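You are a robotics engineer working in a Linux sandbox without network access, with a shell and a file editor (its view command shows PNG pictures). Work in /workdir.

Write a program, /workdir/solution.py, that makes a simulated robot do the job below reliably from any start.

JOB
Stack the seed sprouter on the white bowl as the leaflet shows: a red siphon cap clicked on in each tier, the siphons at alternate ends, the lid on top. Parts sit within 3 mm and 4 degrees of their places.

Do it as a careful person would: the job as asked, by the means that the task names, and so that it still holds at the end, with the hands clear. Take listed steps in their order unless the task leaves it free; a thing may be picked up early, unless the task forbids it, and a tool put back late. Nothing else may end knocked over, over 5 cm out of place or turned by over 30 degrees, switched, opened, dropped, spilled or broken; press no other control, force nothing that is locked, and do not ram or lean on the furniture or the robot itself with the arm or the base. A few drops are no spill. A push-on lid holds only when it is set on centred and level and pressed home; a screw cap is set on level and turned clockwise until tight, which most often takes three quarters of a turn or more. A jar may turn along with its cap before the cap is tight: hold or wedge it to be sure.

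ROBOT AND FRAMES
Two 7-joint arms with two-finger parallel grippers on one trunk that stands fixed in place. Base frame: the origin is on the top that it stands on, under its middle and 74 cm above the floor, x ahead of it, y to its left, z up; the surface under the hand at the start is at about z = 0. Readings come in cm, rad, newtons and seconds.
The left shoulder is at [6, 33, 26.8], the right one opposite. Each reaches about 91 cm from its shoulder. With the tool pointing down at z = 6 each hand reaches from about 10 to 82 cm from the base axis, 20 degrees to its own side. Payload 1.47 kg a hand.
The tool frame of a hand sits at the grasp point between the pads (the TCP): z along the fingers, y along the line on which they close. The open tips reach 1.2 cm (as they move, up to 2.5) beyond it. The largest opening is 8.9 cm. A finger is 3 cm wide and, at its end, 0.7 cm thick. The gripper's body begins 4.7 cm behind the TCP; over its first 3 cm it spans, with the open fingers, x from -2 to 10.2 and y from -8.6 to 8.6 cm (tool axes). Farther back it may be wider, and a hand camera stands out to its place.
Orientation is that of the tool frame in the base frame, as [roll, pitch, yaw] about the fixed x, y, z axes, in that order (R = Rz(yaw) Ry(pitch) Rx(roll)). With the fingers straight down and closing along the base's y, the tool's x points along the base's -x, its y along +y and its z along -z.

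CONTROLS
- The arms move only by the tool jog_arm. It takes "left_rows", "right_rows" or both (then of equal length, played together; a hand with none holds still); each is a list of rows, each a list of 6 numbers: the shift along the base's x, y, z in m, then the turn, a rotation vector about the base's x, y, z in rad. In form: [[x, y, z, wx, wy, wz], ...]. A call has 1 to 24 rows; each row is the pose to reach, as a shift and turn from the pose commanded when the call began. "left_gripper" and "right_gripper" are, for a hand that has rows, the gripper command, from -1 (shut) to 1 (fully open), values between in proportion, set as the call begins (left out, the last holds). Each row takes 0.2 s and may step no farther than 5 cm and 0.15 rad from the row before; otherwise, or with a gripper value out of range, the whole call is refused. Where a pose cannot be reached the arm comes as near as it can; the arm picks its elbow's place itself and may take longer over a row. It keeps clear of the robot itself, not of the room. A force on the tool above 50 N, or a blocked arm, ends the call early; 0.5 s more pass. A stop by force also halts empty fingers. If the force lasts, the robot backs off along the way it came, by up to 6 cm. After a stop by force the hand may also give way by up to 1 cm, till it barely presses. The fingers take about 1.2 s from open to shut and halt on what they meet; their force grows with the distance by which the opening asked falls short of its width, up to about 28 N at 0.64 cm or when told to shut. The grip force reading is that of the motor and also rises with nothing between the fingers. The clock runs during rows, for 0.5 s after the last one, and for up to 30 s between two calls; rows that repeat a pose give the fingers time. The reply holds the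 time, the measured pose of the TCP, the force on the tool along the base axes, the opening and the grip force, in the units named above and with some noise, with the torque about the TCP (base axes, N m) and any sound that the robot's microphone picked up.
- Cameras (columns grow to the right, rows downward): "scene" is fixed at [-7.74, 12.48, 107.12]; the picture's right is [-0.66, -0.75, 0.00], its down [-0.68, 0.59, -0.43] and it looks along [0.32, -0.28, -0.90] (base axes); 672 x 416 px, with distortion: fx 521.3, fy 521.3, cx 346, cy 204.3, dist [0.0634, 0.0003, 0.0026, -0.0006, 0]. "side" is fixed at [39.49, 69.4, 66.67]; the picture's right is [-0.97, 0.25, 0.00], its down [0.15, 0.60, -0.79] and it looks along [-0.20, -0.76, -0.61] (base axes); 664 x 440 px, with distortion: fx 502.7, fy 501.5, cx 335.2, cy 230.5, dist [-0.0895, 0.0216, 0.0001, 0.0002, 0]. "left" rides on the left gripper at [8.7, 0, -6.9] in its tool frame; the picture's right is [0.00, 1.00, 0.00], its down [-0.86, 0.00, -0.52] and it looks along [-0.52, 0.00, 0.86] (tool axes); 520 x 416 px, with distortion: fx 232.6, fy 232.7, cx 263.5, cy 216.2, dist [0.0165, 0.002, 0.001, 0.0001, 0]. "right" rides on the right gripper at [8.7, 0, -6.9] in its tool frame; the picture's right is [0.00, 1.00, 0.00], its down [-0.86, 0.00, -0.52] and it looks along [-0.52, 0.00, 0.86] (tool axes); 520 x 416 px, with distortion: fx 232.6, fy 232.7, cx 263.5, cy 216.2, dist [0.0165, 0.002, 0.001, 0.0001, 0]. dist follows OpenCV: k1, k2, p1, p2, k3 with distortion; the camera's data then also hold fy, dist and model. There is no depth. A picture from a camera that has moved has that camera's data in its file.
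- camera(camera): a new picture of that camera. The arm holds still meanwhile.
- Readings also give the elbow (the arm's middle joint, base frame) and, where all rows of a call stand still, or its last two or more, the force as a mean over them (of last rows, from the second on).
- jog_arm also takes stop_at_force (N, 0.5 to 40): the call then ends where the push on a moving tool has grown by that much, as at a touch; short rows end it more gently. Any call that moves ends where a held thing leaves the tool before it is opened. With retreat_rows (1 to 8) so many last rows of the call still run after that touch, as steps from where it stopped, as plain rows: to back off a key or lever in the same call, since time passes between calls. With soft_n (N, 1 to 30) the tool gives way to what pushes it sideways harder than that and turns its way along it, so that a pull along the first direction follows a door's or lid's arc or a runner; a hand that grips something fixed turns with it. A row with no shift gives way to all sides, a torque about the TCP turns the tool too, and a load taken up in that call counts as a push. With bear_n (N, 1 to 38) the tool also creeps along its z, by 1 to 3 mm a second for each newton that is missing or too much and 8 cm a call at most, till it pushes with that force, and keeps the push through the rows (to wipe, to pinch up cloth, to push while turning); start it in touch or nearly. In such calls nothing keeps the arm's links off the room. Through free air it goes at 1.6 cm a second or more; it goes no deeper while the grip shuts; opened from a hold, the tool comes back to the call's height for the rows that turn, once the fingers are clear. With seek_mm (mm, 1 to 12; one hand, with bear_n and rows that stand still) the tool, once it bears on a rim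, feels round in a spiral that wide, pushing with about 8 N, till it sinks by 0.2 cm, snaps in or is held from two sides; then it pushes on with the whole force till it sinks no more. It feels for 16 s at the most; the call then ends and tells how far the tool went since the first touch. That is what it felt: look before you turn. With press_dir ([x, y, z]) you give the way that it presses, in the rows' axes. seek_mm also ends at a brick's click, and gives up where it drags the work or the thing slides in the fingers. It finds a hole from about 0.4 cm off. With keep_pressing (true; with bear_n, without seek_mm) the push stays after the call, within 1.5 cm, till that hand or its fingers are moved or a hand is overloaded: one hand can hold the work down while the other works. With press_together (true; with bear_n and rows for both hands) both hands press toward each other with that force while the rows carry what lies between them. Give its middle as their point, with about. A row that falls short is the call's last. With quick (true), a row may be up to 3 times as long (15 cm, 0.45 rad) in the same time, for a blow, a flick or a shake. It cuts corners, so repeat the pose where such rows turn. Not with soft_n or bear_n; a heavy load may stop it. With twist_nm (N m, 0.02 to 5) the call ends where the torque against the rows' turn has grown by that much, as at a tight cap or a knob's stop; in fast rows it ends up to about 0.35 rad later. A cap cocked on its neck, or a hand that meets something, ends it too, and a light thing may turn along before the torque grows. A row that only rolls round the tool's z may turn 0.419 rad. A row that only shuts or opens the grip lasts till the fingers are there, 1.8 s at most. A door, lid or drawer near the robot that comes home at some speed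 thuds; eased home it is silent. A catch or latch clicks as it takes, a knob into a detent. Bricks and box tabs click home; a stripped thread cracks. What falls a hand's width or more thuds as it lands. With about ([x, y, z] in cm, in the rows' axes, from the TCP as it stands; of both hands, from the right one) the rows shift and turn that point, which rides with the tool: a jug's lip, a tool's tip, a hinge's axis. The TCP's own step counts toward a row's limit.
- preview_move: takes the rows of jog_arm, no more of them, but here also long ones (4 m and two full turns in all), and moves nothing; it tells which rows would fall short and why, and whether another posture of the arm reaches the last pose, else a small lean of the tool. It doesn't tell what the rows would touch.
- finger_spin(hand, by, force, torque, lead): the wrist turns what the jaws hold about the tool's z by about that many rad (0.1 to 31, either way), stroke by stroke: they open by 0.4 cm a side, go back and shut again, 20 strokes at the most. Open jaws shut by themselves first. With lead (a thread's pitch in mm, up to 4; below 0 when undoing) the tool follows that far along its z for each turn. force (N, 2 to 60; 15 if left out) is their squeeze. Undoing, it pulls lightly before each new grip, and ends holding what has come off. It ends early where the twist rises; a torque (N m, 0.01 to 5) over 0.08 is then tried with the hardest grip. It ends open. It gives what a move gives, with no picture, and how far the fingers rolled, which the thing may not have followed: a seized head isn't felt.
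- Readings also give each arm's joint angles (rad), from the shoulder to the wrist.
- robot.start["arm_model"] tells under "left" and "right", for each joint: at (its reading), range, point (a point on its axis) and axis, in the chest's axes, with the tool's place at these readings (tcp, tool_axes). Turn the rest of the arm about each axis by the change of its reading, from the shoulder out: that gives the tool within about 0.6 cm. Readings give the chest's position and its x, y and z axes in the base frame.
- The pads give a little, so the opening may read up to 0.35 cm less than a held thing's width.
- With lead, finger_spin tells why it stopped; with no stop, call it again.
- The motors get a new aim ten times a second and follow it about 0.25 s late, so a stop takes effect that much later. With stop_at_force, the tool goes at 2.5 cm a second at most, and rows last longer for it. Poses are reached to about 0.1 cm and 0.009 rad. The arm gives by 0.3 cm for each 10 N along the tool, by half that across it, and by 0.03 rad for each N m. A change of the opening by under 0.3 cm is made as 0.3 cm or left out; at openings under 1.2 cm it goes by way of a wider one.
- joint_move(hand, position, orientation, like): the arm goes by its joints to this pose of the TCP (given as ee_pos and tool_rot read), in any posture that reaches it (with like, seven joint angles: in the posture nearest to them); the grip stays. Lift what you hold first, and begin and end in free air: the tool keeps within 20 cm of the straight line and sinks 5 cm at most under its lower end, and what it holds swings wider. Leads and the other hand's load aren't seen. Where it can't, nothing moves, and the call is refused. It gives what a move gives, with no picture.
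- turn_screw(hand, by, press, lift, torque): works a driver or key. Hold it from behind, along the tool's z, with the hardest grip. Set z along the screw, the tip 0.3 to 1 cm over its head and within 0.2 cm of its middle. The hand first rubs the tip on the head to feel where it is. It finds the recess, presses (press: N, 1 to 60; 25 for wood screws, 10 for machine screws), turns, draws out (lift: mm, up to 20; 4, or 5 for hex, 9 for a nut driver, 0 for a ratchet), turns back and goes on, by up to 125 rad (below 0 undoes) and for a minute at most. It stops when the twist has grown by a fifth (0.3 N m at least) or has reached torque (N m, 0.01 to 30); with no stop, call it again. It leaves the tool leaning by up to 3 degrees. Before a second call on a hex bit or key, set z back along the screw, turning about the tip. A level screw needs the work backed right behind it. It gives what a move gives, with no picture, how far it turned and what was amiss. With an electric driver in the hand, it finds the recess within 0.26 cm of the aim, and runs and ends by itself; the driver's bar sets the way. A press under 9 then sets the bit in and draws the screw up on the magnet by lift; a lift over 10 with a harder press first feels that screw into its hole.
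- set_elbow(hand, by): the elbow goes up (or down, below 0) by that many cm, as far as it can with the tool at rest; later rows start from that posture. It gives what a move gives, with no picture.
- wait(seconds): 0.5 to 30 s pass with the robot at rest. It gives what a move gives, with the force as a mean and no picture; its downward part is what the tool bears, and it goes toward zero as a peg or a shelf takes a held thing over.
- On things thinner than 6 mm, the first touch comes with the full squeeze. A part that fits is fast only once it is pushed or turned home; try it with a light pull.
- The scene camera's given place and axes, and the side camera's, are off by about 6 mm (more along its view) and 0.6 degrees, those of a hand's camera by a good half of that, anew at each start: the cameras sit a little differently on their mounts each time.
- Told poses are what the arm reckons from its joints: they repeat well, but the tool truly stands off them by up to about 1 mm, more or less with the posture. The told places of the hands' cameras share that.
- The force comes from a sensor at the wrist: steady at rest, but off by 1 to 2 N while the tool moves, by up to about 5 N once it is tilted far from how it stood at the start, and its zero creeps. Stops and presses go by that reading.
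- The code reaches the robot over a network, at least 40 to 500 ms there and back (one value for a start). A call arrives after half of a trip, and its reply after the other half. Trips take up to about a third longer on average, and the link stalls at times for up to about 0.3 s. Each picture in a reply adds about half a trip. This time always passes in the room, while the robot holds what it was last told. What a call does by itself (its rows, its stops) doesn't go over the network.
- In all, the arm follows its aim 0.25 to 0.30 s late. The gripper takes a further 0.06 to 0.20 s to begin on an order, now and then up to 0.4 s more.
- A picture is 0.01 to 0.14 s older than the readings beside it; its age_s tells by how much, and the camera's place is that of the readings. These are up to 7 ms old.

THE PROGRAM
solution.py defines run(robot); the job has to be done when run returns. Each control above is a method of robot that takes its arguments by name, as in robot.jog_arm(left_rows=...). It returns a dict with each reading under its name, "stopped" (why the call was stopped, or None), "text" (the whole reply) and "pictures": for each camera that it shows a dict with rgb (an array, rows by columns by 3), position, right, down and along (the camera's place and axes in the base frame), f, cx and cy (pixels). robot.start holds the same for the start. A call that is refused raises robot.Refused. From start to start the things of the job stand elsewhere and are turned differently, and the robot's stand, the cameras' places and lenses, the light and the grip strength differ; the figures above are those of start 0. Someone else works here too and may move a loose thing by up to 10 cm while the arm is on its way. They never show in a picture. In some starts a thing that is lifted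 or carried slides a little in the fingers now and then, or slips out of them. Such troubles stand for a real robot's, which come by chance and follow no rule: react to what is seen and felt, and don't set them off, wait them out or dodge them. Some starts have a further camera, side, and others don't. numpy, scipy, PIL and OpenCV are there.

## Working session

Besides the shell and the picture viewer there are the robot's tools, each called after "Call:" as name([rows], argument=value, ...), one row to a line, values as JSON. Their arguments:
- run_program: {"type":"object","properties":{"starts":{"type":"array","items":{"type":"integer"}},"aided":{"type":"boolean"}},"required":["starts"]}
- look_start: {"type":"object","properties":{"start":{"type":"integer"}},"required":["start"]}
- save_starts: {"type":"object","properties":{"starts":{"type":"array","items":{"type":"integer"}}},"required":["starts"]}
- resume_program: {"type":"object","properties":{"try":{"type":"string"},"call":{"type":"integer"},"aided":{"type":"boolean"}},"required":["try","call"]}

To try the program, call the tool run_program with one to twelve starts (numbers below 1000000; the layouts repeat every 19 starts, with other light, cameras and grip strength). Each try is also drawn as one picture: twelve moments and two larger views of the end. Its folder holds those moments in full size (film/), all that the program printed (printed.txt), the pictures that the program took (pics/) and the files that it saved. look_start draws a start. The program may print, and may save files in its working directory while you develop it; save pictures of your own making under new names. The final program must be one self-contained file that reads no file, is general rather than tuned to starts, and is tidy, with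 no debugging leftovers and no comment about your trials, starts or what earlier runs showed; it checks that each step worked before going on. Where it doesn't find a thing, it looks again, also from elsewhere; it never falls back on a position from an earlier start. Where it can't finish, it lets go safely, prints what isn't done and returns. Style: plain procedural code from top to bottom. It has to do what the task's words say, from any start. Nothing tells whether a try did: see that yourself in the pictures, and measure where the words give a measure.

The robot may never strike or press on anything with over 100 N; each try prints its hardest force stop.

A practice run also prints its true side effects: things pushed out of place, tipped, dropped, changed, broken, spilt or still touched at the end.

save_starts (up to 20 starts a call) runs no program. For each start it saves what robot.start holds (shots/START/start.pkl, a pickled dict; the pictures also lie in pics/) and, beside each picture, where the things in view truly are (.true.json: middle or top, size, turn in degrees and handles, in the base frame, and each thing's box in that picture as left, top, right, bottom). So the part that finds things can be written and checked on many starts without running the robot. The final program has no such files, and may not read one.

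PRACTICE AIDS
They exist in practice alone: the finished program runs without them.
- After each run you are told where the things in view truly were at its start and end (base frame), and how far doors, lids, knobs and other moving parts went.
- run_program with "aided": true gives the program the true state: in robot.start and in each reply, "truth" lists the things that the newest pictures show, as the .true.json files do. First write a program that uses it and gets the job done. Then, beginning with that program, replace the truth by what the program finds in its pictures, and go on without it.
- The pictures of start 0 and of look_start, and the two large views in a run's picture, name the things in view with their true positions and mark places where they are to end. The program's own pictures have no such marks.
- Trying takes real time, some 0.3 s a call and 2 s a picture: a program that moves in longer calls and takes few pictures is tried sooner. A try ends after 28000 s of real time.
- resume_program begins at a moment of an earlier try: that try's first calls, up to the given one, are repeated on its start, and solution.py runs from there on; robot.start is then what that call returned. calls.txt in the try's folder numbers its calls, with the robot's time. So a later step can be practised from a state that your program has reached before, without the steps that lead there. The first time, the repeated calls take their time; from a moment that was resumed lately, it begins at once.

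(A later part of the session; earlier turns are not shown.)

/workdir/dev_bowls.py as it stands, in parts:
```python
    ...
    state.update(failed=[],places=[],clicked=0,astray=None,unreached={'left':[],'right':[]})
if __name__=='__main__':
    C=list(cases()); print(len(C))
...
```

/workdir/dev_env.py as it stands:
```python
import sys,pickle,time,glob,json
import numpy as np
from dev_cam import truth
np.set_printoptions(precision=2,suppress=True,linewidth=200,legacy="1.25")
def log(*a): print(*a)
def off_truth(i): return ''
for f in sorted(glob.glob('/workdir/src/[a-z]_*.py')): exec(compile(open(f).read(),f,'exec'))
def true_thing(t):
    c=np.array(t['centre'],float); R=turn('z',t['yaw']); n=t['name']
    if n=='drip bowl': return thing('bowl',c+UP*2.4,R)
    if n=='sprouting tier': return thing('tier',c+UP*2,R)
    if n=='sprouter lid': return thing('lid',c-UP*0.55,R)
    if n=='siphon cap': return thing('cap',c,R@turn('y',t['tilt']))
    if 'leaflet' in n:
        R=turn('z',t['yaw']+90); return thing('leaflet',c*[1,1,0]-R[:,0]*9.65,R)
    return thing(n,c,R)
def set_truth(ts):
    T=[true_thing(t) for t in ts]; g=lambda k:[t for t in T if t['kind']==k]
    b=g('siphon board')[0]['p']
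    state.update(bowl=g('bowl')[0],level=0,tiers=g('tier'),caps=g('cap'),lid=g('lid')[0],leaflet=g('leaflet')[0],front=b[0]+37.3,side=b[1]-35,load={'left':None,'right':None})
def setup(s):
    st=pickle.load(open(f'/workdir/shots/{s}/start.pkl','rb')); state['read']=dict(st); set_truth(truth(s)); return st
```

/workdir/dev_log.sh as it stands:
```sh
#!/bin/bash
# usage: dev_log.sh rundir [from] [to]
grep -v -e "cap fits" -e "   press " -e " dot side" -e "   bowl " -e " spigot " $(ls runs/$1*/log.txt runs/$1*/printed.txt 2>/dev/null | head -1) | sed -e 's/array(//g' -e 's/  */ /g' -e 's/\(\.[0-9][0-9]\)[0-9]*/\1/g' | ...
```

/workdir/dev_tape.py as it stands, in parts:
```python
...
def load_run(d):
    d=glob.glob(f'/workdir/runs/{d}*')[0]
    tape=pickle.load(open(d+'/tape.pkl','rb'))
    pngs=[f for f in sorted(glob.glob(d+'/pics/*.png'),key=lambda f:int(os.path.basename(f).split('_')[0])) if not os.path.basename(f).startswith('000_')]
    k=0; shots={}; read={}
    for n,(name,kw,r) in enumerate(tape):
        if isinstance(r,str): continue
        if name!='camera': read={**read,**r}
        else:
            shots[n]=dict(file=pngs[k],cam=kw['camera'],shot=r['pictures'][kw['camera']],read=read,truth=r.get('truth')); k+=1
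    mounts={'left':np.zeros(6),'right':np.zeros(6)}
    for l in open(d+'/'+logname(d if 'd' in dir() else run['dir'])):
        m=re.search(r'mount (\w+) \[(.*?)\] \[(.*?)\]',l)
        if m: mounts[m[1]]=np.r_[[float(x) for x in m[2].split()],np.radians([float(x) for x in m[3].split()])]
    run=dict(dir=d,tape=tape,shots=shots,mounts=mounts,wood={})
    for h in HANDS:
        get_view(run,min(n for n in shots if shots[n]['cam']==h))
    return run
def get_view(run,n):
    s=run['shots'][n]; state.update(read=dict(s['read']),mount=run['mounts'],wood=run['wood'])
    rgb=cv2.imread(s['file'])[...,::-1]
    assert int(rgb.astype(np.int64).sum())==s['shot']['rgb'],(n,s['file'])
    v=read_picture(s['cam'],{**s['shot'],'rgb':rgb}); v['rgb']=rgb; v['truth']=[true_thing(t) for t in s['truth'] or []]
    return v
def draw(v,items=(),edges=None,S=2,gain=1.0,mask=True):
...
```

Call:
run_program(starts=[2,18,19,20,21,22,23,24,25,26])

```text
start 2: the program ran to its end; ended at 585 s after 389 calls; force stops 0; side effects: none; picture: runs/056_start2/film.png
truly, at the start (base frame, cm): drip bowl middle [40.4, -4.9, 2.4], turned 72.0 degrees; sprouting tier middle [36.6, 13.7, 2.9], turned 0.0 degrees; sprouting tier middle [32.2, 28.8, 2.9], turned 46.0 degrees; sprouting tier middle [39.9, -22.8, 2.9], turned 0.0 degrees; sprouter lid middle [43.1, -39.7, 2.4], turned 108.0 degrees; siphon cap middle [29.3, -24.1, 1.8], turned 12.0 degrees; siphon cap middle [28.1, -32.3, 1.8], turned -153.0 degrees; siphon cap middle [22.8, -35.8, 1.1], turned -156.0 degrees; siphon board middle [36.9, -29.4, 0.5], turned -90.0 degrees; sprouter leaflet middle [62.0, -8.0, 13.3], turned -88.0 degrees; tray board middle [36.6, 20.3, 0.5], turned -90.0 degrees
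truly, at the end (base frame, cm): drip bowl middle [40.4, -4.9, 2.4], turned 72.0 degrees; sprouting tier middle [40.4, -4.9, 9.6], turned -108.0 degrees; sprouting tier middle [40.4, -4.9, 13.0], turned 72.0 degrees; sprouting tier middle [40.3, -4.9, 6.2], turned 72.0 degrees; sprouter lid middle [40.4, -4.9, 15.9], turned 72.0 degrees; siphon cap middle [29.4, -24.2, 1.7], turned -77.0 degrees; siphon cap middle [28.2, -32.5, 1.7], turned -64.0 degrees; siphon cap middle [22.8, -35.8, 1.1], turned -156.0 degrees; siphon board middle [36.9, -29.4, 0.5], turned -90.0 degrees; tray board middle [36.6, 20.3, 0.5], turned -90.0 degrees
FAULT at call 156 [ 9.88 -0.61  0.  ] level 2
The sprouter is stacked.
cpu 25.2

start 18: the program ran to its end; ended at 504 s after 339 calls; force stops 0; side effects: none; picture: runs/056_start18/film.png
truly, at the start (base frame, cm): drip bowl middle [24.8, 7.6, 2.4], turned 94.0 degrees; sprouting tier middle [27.0, 24.6, 2.9], turned -11.0 degrees; sprouting tier middle [29.5, 37.5, 2.9], turned -11.0 degrees; sprouting tier middle [29.9, -12.8, 2.9], turned 0.0 degrees; sprouter lid middle [29.9, -26.0, 2.4], turned 0.0 degrees; siphon cap middle [17.9, -10.3, 1.8], turned -173.0 degrees; siphon cap middle [17.7, -19.4, 2.0], turned -90.0 degrees; siphon cap middle [11.4, -21.1, 0.9], turned -89.0 degrees; sprouter leaflet middle [52.6, 9.9, 13.3], turned -90.0 degrees; siphon board middle [26.9, -19.4, 0.5], turned -90.0 degrees; tray board middle [28.3, 31.0, 0.5], turned -101.0 degrees
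truly, at the end (base frame, cm): drip bowl middle [19.6, 5.5, 2.4], turned 97.0 degrees; sprouting tier middle [19.8, 5.5, 9.6], turned -83.0 degrees; sprouting tier middle [19.7, 5.4, 13.0], turned 98.0 degrees; sprouting tier middle [19.7, 5.5, 6.2], turned 97.0 degrees; sprouter lid middle [19.7, 5.4, 15.9], turned 97.0 degrees; siphon cap middle [17.9, -10.1, 1.7], turned 97.0 degrees; siphon cap middle [17.7, -19.4, 2.0], turned -90.0 degrees; siphon cap middle [11.4, -21.1, 0.9], turned -89.0 degrees; tray board middle [28.3, 31.0, 0.5], turned -101.0 degrees; siphon board middle [26.9, -19.4, 0.5], turned -90.0 degrees; sprouter leaflet middle [52.6, 9.9, 13.3], turned -90.0 degrees
FAULT at call 175 [-2.51  7.8   0.  ] level 1
The sprouter is stacked.
cpu 15.4

start 19: the program ran to its end; ended at 418 s after 271 calls; force stops 0; side effects: none; picture: runs/056_start19/film.png
truly, at the start (base frame, cm): drip bowl middle [23.4, -9.1, 2.4], turned -172.0 degrees; sprouting tier middle [25.7, 9.5, 2.9], turned -138.0 degrees; sprouting tier middle [34.5, 24.0, 2.9], turned -13.0 degrees; sprouting tier middle [29.9, -27.8, 2.9], turned 0.0 degrees; sprouter lid middle [36.8, -45.2, 2.4], turned -164.0 degrees; siphon cap middle [17.7, -28.4, 2.0], turned -90.0 degrees; siphon cap middle [19.1, -32.2, 1.8], turned 22.0 degrees; siphon cap middle [16.7, -36.2, 1.8], turned 101.0 degrees; sprouter leaflet middle [51.9, -10.0, 13.3], turned -93.0 degrees; tray board middle [27.7, 14.5, 0.5], turned -102.0 degrees; siphon board middle [26.9, -34.4, 0.5], turned -90.0 degrees
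truly, at the end (base frame, cm): drip bowl middle [23.4, -9.1, 2.4], turned -172.0 degrees; sprouting tier middle [23.3, -9.2, 9.6], turned 8.0 degrees; sprouting tier middle [23.4, -9.1, 13.0], turned -172.0 degrees; sprouting tier middle [23.4, -9.2, 6.2], turned -172.0 degrees; sprouter lid middle [23.5, -9.1, 15.9], turned -171.0 degrees; siphon cap middle [17.7, -28.4, 2.0], turned -90.0 degrees; siphon cap middle [19.1, -32.4, 1.7], turned -66.0 degrees; siphon cap middle [16.9, -36.1, 1.7], turned 16.0 degrees; siphon board middle [26.9, -34.4, 0.5], turned -90.0 degrees; sprouter leaflet middle [51.9, -10.0, 13.3], turned -93.0 degrees; tray board middle [27.7, 14.5, 0.5], turned -102.0 degrees
FAULT at call 159 [-1.4  -6.87  0.  ] level 2
The sprouter is stacked.
cpu 11.9

start 20: the program ran to its end; ended at 449 s after 291 calls; force stops 0; side effects: none; picture: runs/056_start20/film.png
truly, at the start (base frame, cm): drip bowl middle [32.2, 5.1, 2.4], turned -122.0 degrees; sprouting tier middle [34.6, 23.4, 2.9], turned -3.0 degrees; sprouting tier middle [35.3, 36.6, 2.9], turned -3.0 degrees; sprouting tier middle [34.9, -12.8, 2.9], turned 0.0 degrees; sprouter lid middle [40.2, -32.7, 2.3], turned 108.0 degrees; siphon cap middle [22.9, -10.2, 1.8], turned -130.0 degrees; siphon cap middle [22.7, -19.4, 2.0], turned -90.0 degrees; siphon cap middle [26.9, -23.8, 1.8], turned -1.0 degrees; siphon board middle [31.9, -19.4, 0.5], turned -90.0 degrees; sprouter leaflet middle [57.8, 2.4, 13.3], turned -88.0 degrees; tray board middle [35.0, 30.0, 0.5], turned -93.0 degrees
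truly, at the end (base frame, cm): drip bowl middle [32.3, 5.1, 2.4], turned -123.0 degrees; sprouting tier middle [32.3, 5.1, 9.6], turned 58.0 degrees; sprouting tier middle [32.2, 5.1, 13.0], turned -122.0 degrees; sprouting tier middle [32.3, 5.1, 6.2], turned -123.0 degrees; sprouter lid middle [32.2, 5.1, 15.9], turned -122.0 degrees; siphon cap middle [22.9, -10.3, 1.7], turned -64.0 degrees; siphon cap middle [22.7, -19.4, 2.0], turned -90.0 degrees; siphon cap middle [26.9, -23.6, 1.7], turned 86.0 degrees; tray board middle [35.0, 30.0, 0.5], turned -93.0 degrees; siphon board middle [31.9, -19.4, 0.5], turned -90.0 degrees
FAULT at call 157 [-1.14 -6.1   0.  ] level 2
The sprouter is stacked.
cpu 11.9

start 21: the program ran to its end; ended at 436 s after 318 calls; force stops 0; side effects: none; picture: runs/056_start21/film.png
truly, at the start (base frame, cm): drip bowl middle [40.4, -4.9, 2.4], turned 72.0 degrees; sprouting tier middle [36.6, 13.7, 2.9], turned 0.0 degrees; sprouting tier middle [32.2, 28.8, 2.9], turned 46.0 degrees; sprouting tier middle [39.9, -22.8, 2.9], turned 0.0 degrees; sprouter lid middle [43.1, -39.7, 2.4], turned 108.0 degrees; siphon cap middle [29.3, -24.1, 1.8], turned 12.0 degrees; siphon cap middle [28.1, -32.3, 1.8], turned -153.0 degrees; siphon cap middle [22.8, -35.8, 1.1], turned -156.0 degrees; siphon board middle [36.9, -29.4, 0.5], turned -90.0 degrees; sprouter leaflet middle [62.0, -8.0, 13.3], turned -88.0 degrees; tray board middle [36.6, 20.3, 0.5], turned -90.0 degrees
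truly, at the end (base frame, cm): drip bowl middle [40.4, -4.9, 2.4], turned 72.0 degrees; sprouting tier middle [40.5, -5.0, 9.6], turned -108.0 degrees; sprouting tier middle [40.5, -5.0, 13.0], turned 72.0 degrees; sprouting tier middle [40.4, -4.9, 6.2], turned 72.0 degrees; sprouter lid middle [40.4, -4.9, 15.9], turned 72.0 degrees; siphon cap middle [29.4, -24.2, 1.7], turned -77.0 degrees; siphon cap middle [28.2, -32.5, 1.7], turned -64.0 degrees; siphon cap middle [22.8, -35.8, 1.1], turned -156.0 degrees; siphon board middle [36.9, -29.4, 0.5], turned -90.0 degrees; tray board middle [36.6, 20.3, 0.5], turned -90.0 degrees
FAULT at call 155 [2.69 6.82 0.  ] level 2
The sprouter is stacked.
cpu 14.6

start 22: the program ran to its end; ended at 611 s after 360 calls; force stops 0; side effects: none; picture: runs/056_start22/film.png
truly, at the start (base frame, cm): drip bowl middle [38.8, -7.0, 2.4], turned -170.0 degrees; sprouting tier middle [34.8, 10.2, 2.9], turned -8.0 degrees; sprouting tier middle [36.9, 30.9, 2.9], turned -105.0 degrees; sprouting tier middle [39.9, -22.8, 2.9], turned 0.0 degrees; sprouter lid middle [43.2, -41.3, 2.4], turned -57.0 degrees; siphon cap middle [29.0, -20.4, 1.8], turned 62.0 degrees; siphon cap middle [27.7, -29.4, 2.0], turned -90.0 degrees; siphon cap middle [20.6, -35.3, 0.9], turned 68.0 degrees; sprouter leaflet middle [62.8, -2.1, 13.3], turned -90.0 degrees; siphon board middle [36.9, -29.4, 0.5], turned -90.0 degrees; tray board middle [37.8, 19.9, 0.5], turned -93.0 degrees
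truly, at the end (base frame, cm): drip bowl middle [38.8, -7.0, 2.4], turned -170.0 degrees; sprouting tier middle [38.8, -7.1, 9.6], turned 11.0 degrees; sprouting tier middle [38.7, -7.1, 13.0], turned -170.0 degrees; sprouting tier middle [38.8, -7.1, 6.2], turned -170.0 degrees; sprouter lid middle [38.8, -7.2, 15.9], turned 10.0 degrees; siphon cap middle [29.1, -20.5, 1.7], turned -25.0 degrees; siphon cap middle [27.7, -29.4, 2.0], turned -90.0 degrees; siphon cap middle [20.6, -35.3, 0.9], turned 68.0 degrees; siphon board middle [36.9, -29.4, 0.5], turned -90.0 degrees; tray board middle [37.8, 20.0, 0.5], turned -93.0 degrees
FAULT at call 207 [ 2.13 -7.9   0.  ] level 2
The sprouter is stacked.
cpu 25.3

start 23: the program ran to its end; ended at 793 s after 635 calls; force stops 0; side effects: none; picture: runs/056_start23/film.png
truly, at the start (base frame, cm): drip bowl middle [33.4, 5.2, 2.4], turned 113.0 degrees; sprouting tier middle [37.0, 22.6, 2.9], turned -2.0 degrees; sprouting tier middle [41.7, 40.7, 2.9], turned 73.0 degrees; sprouting tier middle [39.9, -12.8, 2.9], turned 0.0 degrees; sprouter lid middle [42.6, -28.3, 2.4], turned -82.0 degrees; siphon cap middle [27.6, -9.3, 1.8], turned -87.0 degrees; siphon cap middle [29.5, -17.8, 1.8], turned -26.0 degrees; siphon cap middle [23.1, -21.6, 1.1], turned -171.0 degrees; sprouter leaflet middle [62.5, 13.1, 13.3], turned -92.0 degrees; tray board middle [37.3, 29.2, 0.5], turned -92.0 degrees; siphon board middle [36.9, -19.4, 0.5], turned -90.0 degrees
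truly, at the end (base frame, cm): drip bowl middle [33.4, 5.2, 2.4], turned 113.0 degrees; sprouting tier middle [33.2, 5.1, 9.6], turned -67.0 degrees; sprouting tier middle [40.3, 9.1, 5.2], turned 113.0 degrees; sprouting tier middle [33.3, 5.2, 6.2], turned 113.0 degrees; sprouter lid middle [42.6, -28.3, 2.4], turned -82.0 degrees; siphon cap middle [27.8, -9.3, 1.7], turned -2.0 degrees; siphon cap middle [29.5, -17.7, 1.7], turned 61.0 degrees; siphon cap middle [23.1, -21.6, 1.1], turned -171.0 degrees; tray board middle [37.3, 29.2, 0.5], turned -92.0 degrees; siphon board middle [36.9, -19.4, 0.5], turned -90.0 degrees; sprouter leaflet middle [62.5, 13.1, 13.3], turned -92.0 degrees
FAULT at call 163 [-1.83 -7.78  0.  ] level 2
Not done: tier 3, the cap of tier 3, the lid.
cpu 64.3

start 24: the program ran to its end; ended at 440 s after 325 calls; force stops 0; side effects: none; picture: runs/056_start24/film.png
truly, at the start (base frame, cm): drip bowl middle [36.8, 4.9, 2.4], turned -73.0 degrees; sprouting tier middle [33.8, 25.0, 2.9], turned 169.0 degrees; sprouting tier middle [44.7, 39.6, 2.9], turned 170.0 degrees; sprouting tier middle [39.9, -12.8, 2.9], turned 0.0 degrees; sprouter lid middle [42.4, -30.6, 2.4], turned 69.0 degrees; siphon cap middle [27.7, -13.4, 2.0], turned -90.0 degrees; siphon cap middle [30.8, -20.3, 1.8], turned 79.0 degrees; siphon cap middle [22.1, -29.7, 0.8], turned 57.0 degrees; siphon board middle [36.9, -19.4, 0.5], turned -90.0 degrees; sprouter leaflet middle [63.2, 1.0, 13.3], turned -91.0 degrees; tray board middle [39.0, 30.6, 0.5], turned -100.0 degrees
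truly, at the end (base frame, cm): drip bowl middle [36.7, 4.9, 2.4], turned -72.0 degrees; sprouting tier middle [36.7, 4.9, 9.6], turned 107.0 degrees; sprouting tier middle [36.8, 4.9, 13.0], turned -73.0 degrees; sprouting tier middle [36.7, 4.8, 6.2], turned -73.0 degrees; sprouter lid middle [36.8, 4.9, 15.9], turned 107.0 degrees; siphon cap middle [27.7, -13.4, 2.0], turned -90.0 degrees; siphon cap middle [31.0, -20.2, 1.7], turned 44.0 degrees; siphon cap middle [22.1, -29.7, 0.8], turned 57.0 degrees; tray board middle [39.0, 30.6, 0.5], turned -100.0 degrees; siphon board middle [36.9, -19.4, 0.5], turned -90.0 degrees
FAULT at call 169 [-9.69  0.96  0.  ] level 2
The sprouter is stacked.
cpu 12.7

start 25: the program ran to its end; ended at 424 s after 299 calls; force stops 0; side effects: none; picture: runs/056_start25/film.png
truly, at the start (base frame, cm): drip bowl middle [33.3, -3.4, 2.4], turned -72.0 degrees; sprouting tier middle [31.9, 18.6, 2.9], turned 10.0 degrees; sprouting tier middle [33.2, 30.3, 2.9], turned 10.0 degrees; sprouting tier middle [39.0, -22.3, 2.9], turned 6.0 degrees; sprouter lid middle [38.7, -41.9, 2.3], turned -16.0 degrees; siphon cap middle [29.0, -23.3, 1.8], turned 41.0 degrees; siphon cap middle [28.0, -28.9, 1.8], turned 22.0 degrees; siphon cap middle [19.5, -39.4, 0.9], turned -34.0 degrees; sprouter leaflet middle [62.2, -0.7, 13.3], turned -93.0 degrees; tray board middle [34.4, 23.8, 0.5], turned -80.0 degrees; siphon board middle [36.6, -29.2, 0.5], turned -84.0 degrees
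truly, at the end (base frame, cm): drip bowl middle [33.3, -3.4, 2.4], turned -72.0 degrees; sprouting tier middle [33.3, -3.3, 13.0], turned -72.0 degrees; sprouting tier middle [33.3, -3.3, 9.6], turned 107.0 degrees; sprouting tier middle [33.3, -3.3, 6.2], turned -73.0 degrees; sprouter lid middle [33.4, -3.4, 15.9], turned 108.0 degrees; siphon cap middle [29.1, -23.2, 1.7], turned 36.0 degrees; siphon cap middle [28.2, -28.9, 1.7], turned 18.0 degrees; siphon cap middle [19.5, -39.4, 0.9], turned -34.0 degrees; siphon board middle [36.6, -29.2, 0.5], turned -84.0 degrees; tray board middle [34.4, 23.8, 0.5], turned -80.0 degrees
FAULT at call 123 [9.83 0.24 0.  ] level 1
The sprouter is stacked.
cpu 13.1

start 26: the program ran to its end; ended at 893 s after 649 calls; force stops 0; side effects: none; picture: runs/056_start26/film.png
truly, at the start (base frame, cm): drip bowl middle [34.5, -4.8, 2.4], turned -89.0 degrees; sprouting tier middle [38.2, 12.5, 2.9], turned 25.0 degrees; sprouting tier middle [32.4, 31.3, 2.9], turned 33.0 degrees; sprouting tier middle [39.9, -22.3, 2.9], turned 2.0 degrees; sprouter lid middle [40.7, -44.1, 2.1], turned -36.0 degrees; siphon cap middle [29.0, -17.4, 1.7], turned 67.0 degrees; siphon cap middle [27.9, -29.3, 2.0], turned -88.0 degrees; siphon cap middle [21.7, -36.1, 0.9], turned 56.0 degrees; siphon board middle [37.1, -29.0, 0.5], turned -88.0 degrees; sprouter leaflet middle [62.7, 0.7, 13.3], turned -90.0 degrees; tray board middle [34.9, 20.0, 0.5], turned -86.0 degrees
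truly, at the end (base frame, cm): drip bowl middle [34.5, -4.8, 2.4], turned -88.0 degrees; sprouting tier middle [34.5, -4.9, 9.6], turned 93.0 degrees; sprouting tier middle [26.3, -4.5, 5.0], turned -89.0 degrees; sprouting tier middle [34.5, -4.8, 6.2], turned -88.0 degrees; sprouter lid middle [40.8, -44.2, 2.1], turned -37.0 degrees; siphon cap middle [29.0, -17.4, 1.7], turned 67.0 degrees; siphon cap middle [27.9, -29.3, 2.0], turned -88.0 degrees; siphon cap middle [21.7, -36.1, 0.9], turned 56.0 degrees; siphon board middle [37.1, -29.0, 0.5], turned -88.0 degrees; tray board middle [34.9, 20.0, 0.5], turned -86.0 degrees
FAULT at call 164 [ 0.28 -6.4   0.  ] level 2
Not done: tier 3, the cap of tier 3, the lid.
cpu 69.4
```

```bash
cd /workdir && for s in 2 18 19 20 21 22 23 24 25 26; do echo "== $s"; W=170 ./dev_log.sh 056_start$s | grep -e FAULT -e fallen -e "NO PATH" -e REFUSED -e UNSETT -e "STEP stack_tier [1-9]" | head -9; done
```

```text
== 2
[156 231s] FAULT drop [ 9.88 -0.61 0. ] level 2
[168 248s] STEP stack_tier 1 level 2
[181 265s] fallen 4 ([47.25, 6.51, 8.51]), 88.68, 'tilt', 68.36, 'found', 0.64, 0.03, [46.74, 4.72, 7.78]))
[243 355s] STEP stack_tier 2 level 2
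[262 381s] fallen 4 ([47.19, 6.44, 8.44]), 88.26, 'tilt', 68.30, 'found', 0.83, 0.03, [46.67, 4.65, 7.7 ]))
[262 381s] fallen grip ('left', 6.84, [2.39, 4.86, 2.05]), [0.32, 0.89, 1. ]), [-0.01, 0.05, 0.13, 2.22, 0.79, 1.21, 1.06]))
[290 441s] STEP stack_tier 3 level 2
[307 464s] fallen 4 ([ 39.87, -22.89, 4.82]), 179.95, 'tilt', 0.54, 'found', 0.96, 0.02, [ 39.86, -22.87, 2.82]))
== 18
[175 258s] FAULT drop [-2.51 7.8 0. ] level 1
[190 280s] STEP stack_tier 1 level 1
[206 301s] fallen 4 ([28.26, 11.9 , 8.35]), 7.96, 'tilt', 60.83, 'found', 0.34, 0.05, [26.54, 11.64, 7.38]))
== 19
[159 249s] FAULT drop [-1.4 -6.87 0. ] level 2
[177 273s] STEP stack_tier 1 level 2
[190 290s] fallen 4 ([29.68, 2.49, 4.9 ]), 174.13, 'tilt', 0.21, 'found', 0.97, 0.02, [29.68, 2.5 , 2.9 ]))
== 20
[157 248s] FAULT drop [-1.14 -6.1 0. ] level 2
[177 274s] STEP stack_tier 1 level 2
[201 310s] fallen 4 ([23.85, 11.43, 4.37]), 57.94, 'tilt', 4.05, 'found', 0.99, 0.02, [23.93, 11.54, 2.37]))
== 21
[155 211s] FAULT drop [2.69 6.82 0. ] level 2
[167 227s] STEP stack_tier 1 level 2
[192 254s] STEP stack_tier 2 level 2
[205 270s] fallen 4 ([31.75, 0.63, 5.72]), -108.15, 'tilt', 73.82, 'found', 0.75, 0.03, [33.58, 0.03, 5.16]))
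[205 270s] fallen grip ('right', 26.66, [-0.75, -7.36, 0.37]), [-0.52, 0.17, 1. ]), [ 1.17, 0.2 , 0.07, 2.16, -0.68, 0.9 , -1.12]))
[236 326s] STEP stack_tier 3 level 2
== 22
[81 141s] STEP stack_tier 1 level 0
[98 165s] fallen 4 ([ 37.95, -25.11, 4.81]), -178.35, 'tilt', 0.40, 'found', 1.0, 0.02, [ 37.95, -25.12, 2.81]))
[110 186s] fallen 4 ([34.77, 10.24, 4.92]), -7.61, 'tilt', 0.12, 'found', 1.0, 0.02, [34.77, 10.24, 2.92]))
[207 346s] FAULT drop [ 2.13 -7.9 0. ] level 2
[219 365s] STEP stack_tier 1 level 2
[235 392s] fallen 4 ([39.22, 4.89, 5.9 ]), 179.28, 'tilt', 41.94, 'found', 0.86, 0.02, [39.2 , 3.55, 4.41]))
[235 392s] fallen grip ('right', 0.54, [ 2. , -4.86, 0.45]), [0.01, 0.9 , 1. ]), [ 1.13, 0.79, -0.08, 1.13, -0.29, 1.87, 1.07]))
[269 459s] STEP stack_tier 2 level 2
[282 477s] fallen 4 ([34.79, 10.22, 4.88]), -7.60, 'tilt', 0.24, 'found', 0.99, 0.02, [34.79, 10.23, 2.88]))
== 23
[163 221s] FAULT drop [-1.83 -7.78 0. ] level 2
[183 243s] STEP stack_tier 1 level 2
[196 259s] fallen 4 ([41.92, 9.59, 8.43]), 17.08, 'tilt', 78.69, 'found', 0.29, 0.06, [40.12, 8.81, 8.03]))
[230 299s] STEP stack_tier 2 level 2
[262 333s] STEP stack_tier 3 level 2
[275 349s] fallen 4 ([41.91, 9.68, 8.48]), 5.76, 'tilt', 78.98, 'found', 0.28, 0.07, [40.12, 8.88, 8.1 ]))
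[331 420s] STEP stack_tier 4 level 2
[344 436s] fallen 4 ([42.16, 9.49, 8.49]), 34.91, 'tilt', 80.09, 'found', 0.30, 0.07, [40.34, 8.74, 8.15]))
[378 477s] STEP stack_tier 5 level 2
== 24
[169 226s] FAULT drop [-9.69 0.96 0. ] level 2
[190 250s] STEP stack_tier 1 level 2
[203 266s] fallen 4 ([46.65, 16.38, 5.79]), -154.24, 'tilt', 17.19, 'found', 0.87, 0.02, [46.12, 16.12, 3.88]))
[203 266s] fallen grip ('left', 0.18, [2. , 4.86, 0.45]), [0.28, 0.14, 1. ]), [0.16, 0.09, 0.04, 2.19, 0.2 , 1.11, 0.54]))
[242 325s] STEP stack_tier 2 level 2
== 25
[123 171s] FAULT drop [9.83 0.24 0. ] level 1
[136 187s] STEP stack_tier 1 level 1
[151 209s] fallen 4 ([31.21, 12.43, 6.26]), 106.55, 'tilt', 13.48, 'found', 0.75, 0.02, [31.35, 11.99, 4.32]))
[151 209s] fallen grip ('right', 0.28, [2. , 4.86, 0.45]), [-0.07, 0.23, 1. ]), [ 1.24, 0.29, -0.05, 1.94, -0.15, 1.1 , -0.59]))
[183 269s] STEP stack_tier 2 level 1
== 26
[164 218s] FAULT drop [ 0.28 -6.4 0. ] level 2
[176 233s] STEP stack_tier 1 level 2
[192 255s] fallen 4 ([24.24, -4.5 , 4.89]), -89.59, 'tilt', 90.43, 'found', 0.58, 0.06, [26.24, -4.49, 4.91]))
[223 299s] STEP stack_tier 2 level 2
[239 321s] fallen 4 ([24.25, -4.52, 4.92]), -89.26, 'tilt', 90.19, 'found', 0.62, 0.04, [26.25, -4.49, 4.92]))
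[270 364s] STEP stack_tier 3 level 2
[286 384s] fallen 4 ([24.25, -4.53, 4.92]), -89.58, 'tilt', 90.39, 'found', 0.57, 0.06, [26.25, -4.51, 4.94]))
[347 473s] STEP stack_tier 4 level 2
[363 493s] fallen 4 ([26.44, -2.96, 7.42]), 173.37, 'tilt', 71.61, 'found', 0.23, 0.07, [28.33, -2.87, 6.78]))
```

```bash
cd /workdir && W=220 ./dev_log.sh 056_start23 163 260; echo; W=220 ./dev_log.sh 056_start26 164 260
```

```text
[163 221s] FAULT drop [-1.83 -7.78 0. ] level 2
[173 232s] on stack tier [-1.05 -0.53 -0.39] yaw -0.01 tilt 1.3 found 0.43 0.44 
[173 232s] stack [33.21 5.08 11.58] -67.36 shift [-0.18 -0.12 -0.03] found 0.73 0.03 tilt 0.02 
[183 243s] survey ('lid', [ 42.8, -28.5, 1.8]), 0.96) ('tier', [ 42.8, -28.5, 4.9]), 0.64) ('tier', [38.8, 8.7, 4.9]), 0.56) ('tier', [ 6. , -32.9, 4.9]), 0.4) ('tier', [55.6, 29.9, 4.9]), 0.36) ('tier', [55.6, -3.3, 4.9
[183 243s] STEP stack_tier 1 level 2
[196 259s] fallen 4 ([41.92, 9.59, 8.43]), 17.08, 'tilt', 78.69, 'found', 0.29, 0.06, [40.12, 8.81, 8.03]))
[199 265s] tier [27.93 9.22 5.85] -157.23 tilt 0.04 shift [-10.87 0.52 0.95] found 0.48 0.12 
[203 269s] tier [32.8 -2.22 4.37] -156.96 tilt 0.3 shift [ -6. -10.92 -0.53] found 0.55 0.11 
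[206 272s] tier [27.74 9.53 6.29] -157.17 tilt 0.24 shift [-11.06 0.83 1.39] found 0.49 0.18 
[211 277s] tier [32.82 -2.28 3. ] -156.96 tilt 0.56 shift [ -5.98 -10.98 -1.9 ] found 0.51 0.13 
[211 277s] grip None
[221 289s] on stack tier [-1.32 -0.74 -0.75] yaw -7.35 tilt 30.18 found 0.68 0.06 
[230 299s] survey ('lid', [ 42.4, -28.1, 1.8]), 0.96) ('tier', [ 42.4, -28.1, 4.9]), 0.63) ('tier', [38.8, 8.7, 4.9]), 0.56) ('tier', [ 6. , -32.9, 4.9]), 0.39) ('tier', [55.6, 29.5, 4.9]), 0.36) ('tier', [55.6, -2.9, 4.
[230 299s] STEP stack_tier 2 level 2
[234 304s] tier [34.4 4.12 13.85] 104.44 tilt 30.44 shift [-0.01 -0.01 -0.38] found 0.52 0.1 
[237 306s] tier [34.29 4.17 13.88] 105.4 tilt 30.48 shift [-0.11 0.04 -0.36] found 0.56 0.08 
[240 309s] tier [34.43 4. 13.55] 103.48 tilt 30.35 shift [ 0.02 -0.14 -0.69] found 0.49 0.1 
[243 311s] tier [34.37 4.7 15.6 ] 105.98 tilt 30.54 shift [-0.04 0.56 1.37] found 0.46 0.09 
[243 311s] grip None
[253 324s] on stack tier [ 0.02 0. -3.34] yaw -0.08 tilt 0.46 found 0.74 0.06 
[253 324s] stack [33.22 5.1 11.58] -67.45 shift [ 0. 0.02 -0. ] found 0.73 0.03 tilt 0.02 

[164 218s] FAULT drop [ 0.28 -6.4 0. ] level 2
[169 225s] on stack tier [ 0.05 0.03 -3.33] yaw 0.91 tilt 0.42 found 0.97 0.05 
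[169 225s] stack [34.55 -4.87 11.61] 92.71 shift [ 0.04 -0.07 0.01] found 0.97 0.03 tilt 0.02 
[176 233s] survey ('lid', [ 40.8, -43.9, 1.8]), 1.0) ('tier', [ 40.8, -43.5, 4.9]), 0.65) ('tier', [26.8, -3.5, 4.9]), 0.44) ('tier', [35.2, -6.3, 4.9]), 0.39) ('tier', [ 6. , -32.7, 4.9]), 0.37) ('tier', [ 56. , -14.7, 
[176 233s] STEP stack_tier 1 level 2
[192 255s] fallen 4 ([24.24, -4.5 , 4.89]), -89.59, 'tilt', 90.43, 'found', 0.58, 0.06, [26.24, -4.49, 4.91]))
[195 264s] tier [38.59 0.88 5.1 ] 2.69 tilt 0.02 shift [11.79 4.38 0.2 ] found 0.71 0.18 
[203 276s] tier [31.97 -2.17 9.86] 2.48 tilt 6.76 shift [-6.63 -3.05 4.76] found 0.61 0.25 
[207 280s] tier [ 35.22 -12.18 5.38] 92.88 tilt 0.1 shift [ -3.38 -13.06 0.28] found 0.65 0.62 
[212 284s] tier [31.92 -2.45 10.77] 2.83 tilt 1.89 shift [-6.68 -3.33 5.67] found 0.61 0.86 
[212 284s] grip None
[217 294s] on stack tier [-0.03 -0. -3.35] yaw -0.0 tilt 0.51 found 0.97 0.05 
[217 294s] stack [34.56 -4.85 11.6 ] 92.71 shift [ 0. 0.01 -0.01] found 0.97 0.03 tilt 0.03 
[223 299s] survey ('lid', [ 40.8, -43.9, 1.8]), 0.99) ('tier', [ 40.8, -43.5, 4.9]), 0.65) ('tier', [26.8, -3.5, 4.9]), 0.43) ('tier', [35.2, -6.3, 4.9]), 0.39) ('tier', [ 6. , -32.7, 4.9]), 0.37) ('tier', [ 56. , -14.7,
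[223 299s] STEP stack_tier 2 level 2
[239 321s] fallen 4 ([24.25, -4.52, 4.92]), -89.26, 'tilt', 90.19, 'found', 0.62, 0.04, [26.25, -4.49, 4.92]))
[242 328s] tier [38.61 0.92 5.1 ] 2.76 tilt 0.02 shift [11.81 4.42 0.2 ] found 0.7 0.18 
[250 341s] tier [31.95 -2.19 10.15] 2.37 tilt 7.45 shift [-6.65 -3.11 5.05] found 0.61 0.38 
[254 344s] tier [ 35.17 -12.12 5.5 ] 92.96 tilt 0.13 shift [ -3.43 -13.05 0.4 ] found 0.67 0.61 
[259 349s] tier [31.91 -2.28 9.52] 2.37 tilt 14.24 shift [-6.7 -3.2 4.42] found 0.55 0.86 
[259 349s] grip None
```

```bash
cd /workdir && cat > /tmp/m.py <<'E'
from dev_tape import *
import dev_tape
def lr(name):
    d='/workdir/runs/'+name
    g=glob.glob; glob.glob=lambda p,g=g,d=d:[d] if p==d+'*' else g(p)
    run=load_run(name); glob.glob=g; return run
if __name__=='__main__':
    rows=[]
    for a in sys.argv[1:]:
        r,n=a.split(':'); run=lr(r); ns=[k for k in sorted(run['shots']) if k<=int(n)][-4:]
        ims=[cv2.resize(draw(get_view(run,n),S=1,gain=1.3,mask=False),None,fx=0.75,fy=0.75,interpolation=cv2.INTER_AREA) for n in ns]
        cv2.putText(ims[0],a,(5,20),0,0.6,(0,255,255),2); rows.append(np.hstack(ims))
    cv2.imwrite('v/p.png',np.vstack(rows))
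E
PYTHONPATH=.:$PYTHONPATH python /tmp/m.py 056_start23:196 056_start26:192 056_start18:206 056_start2:181
```

```text
(no output)
```

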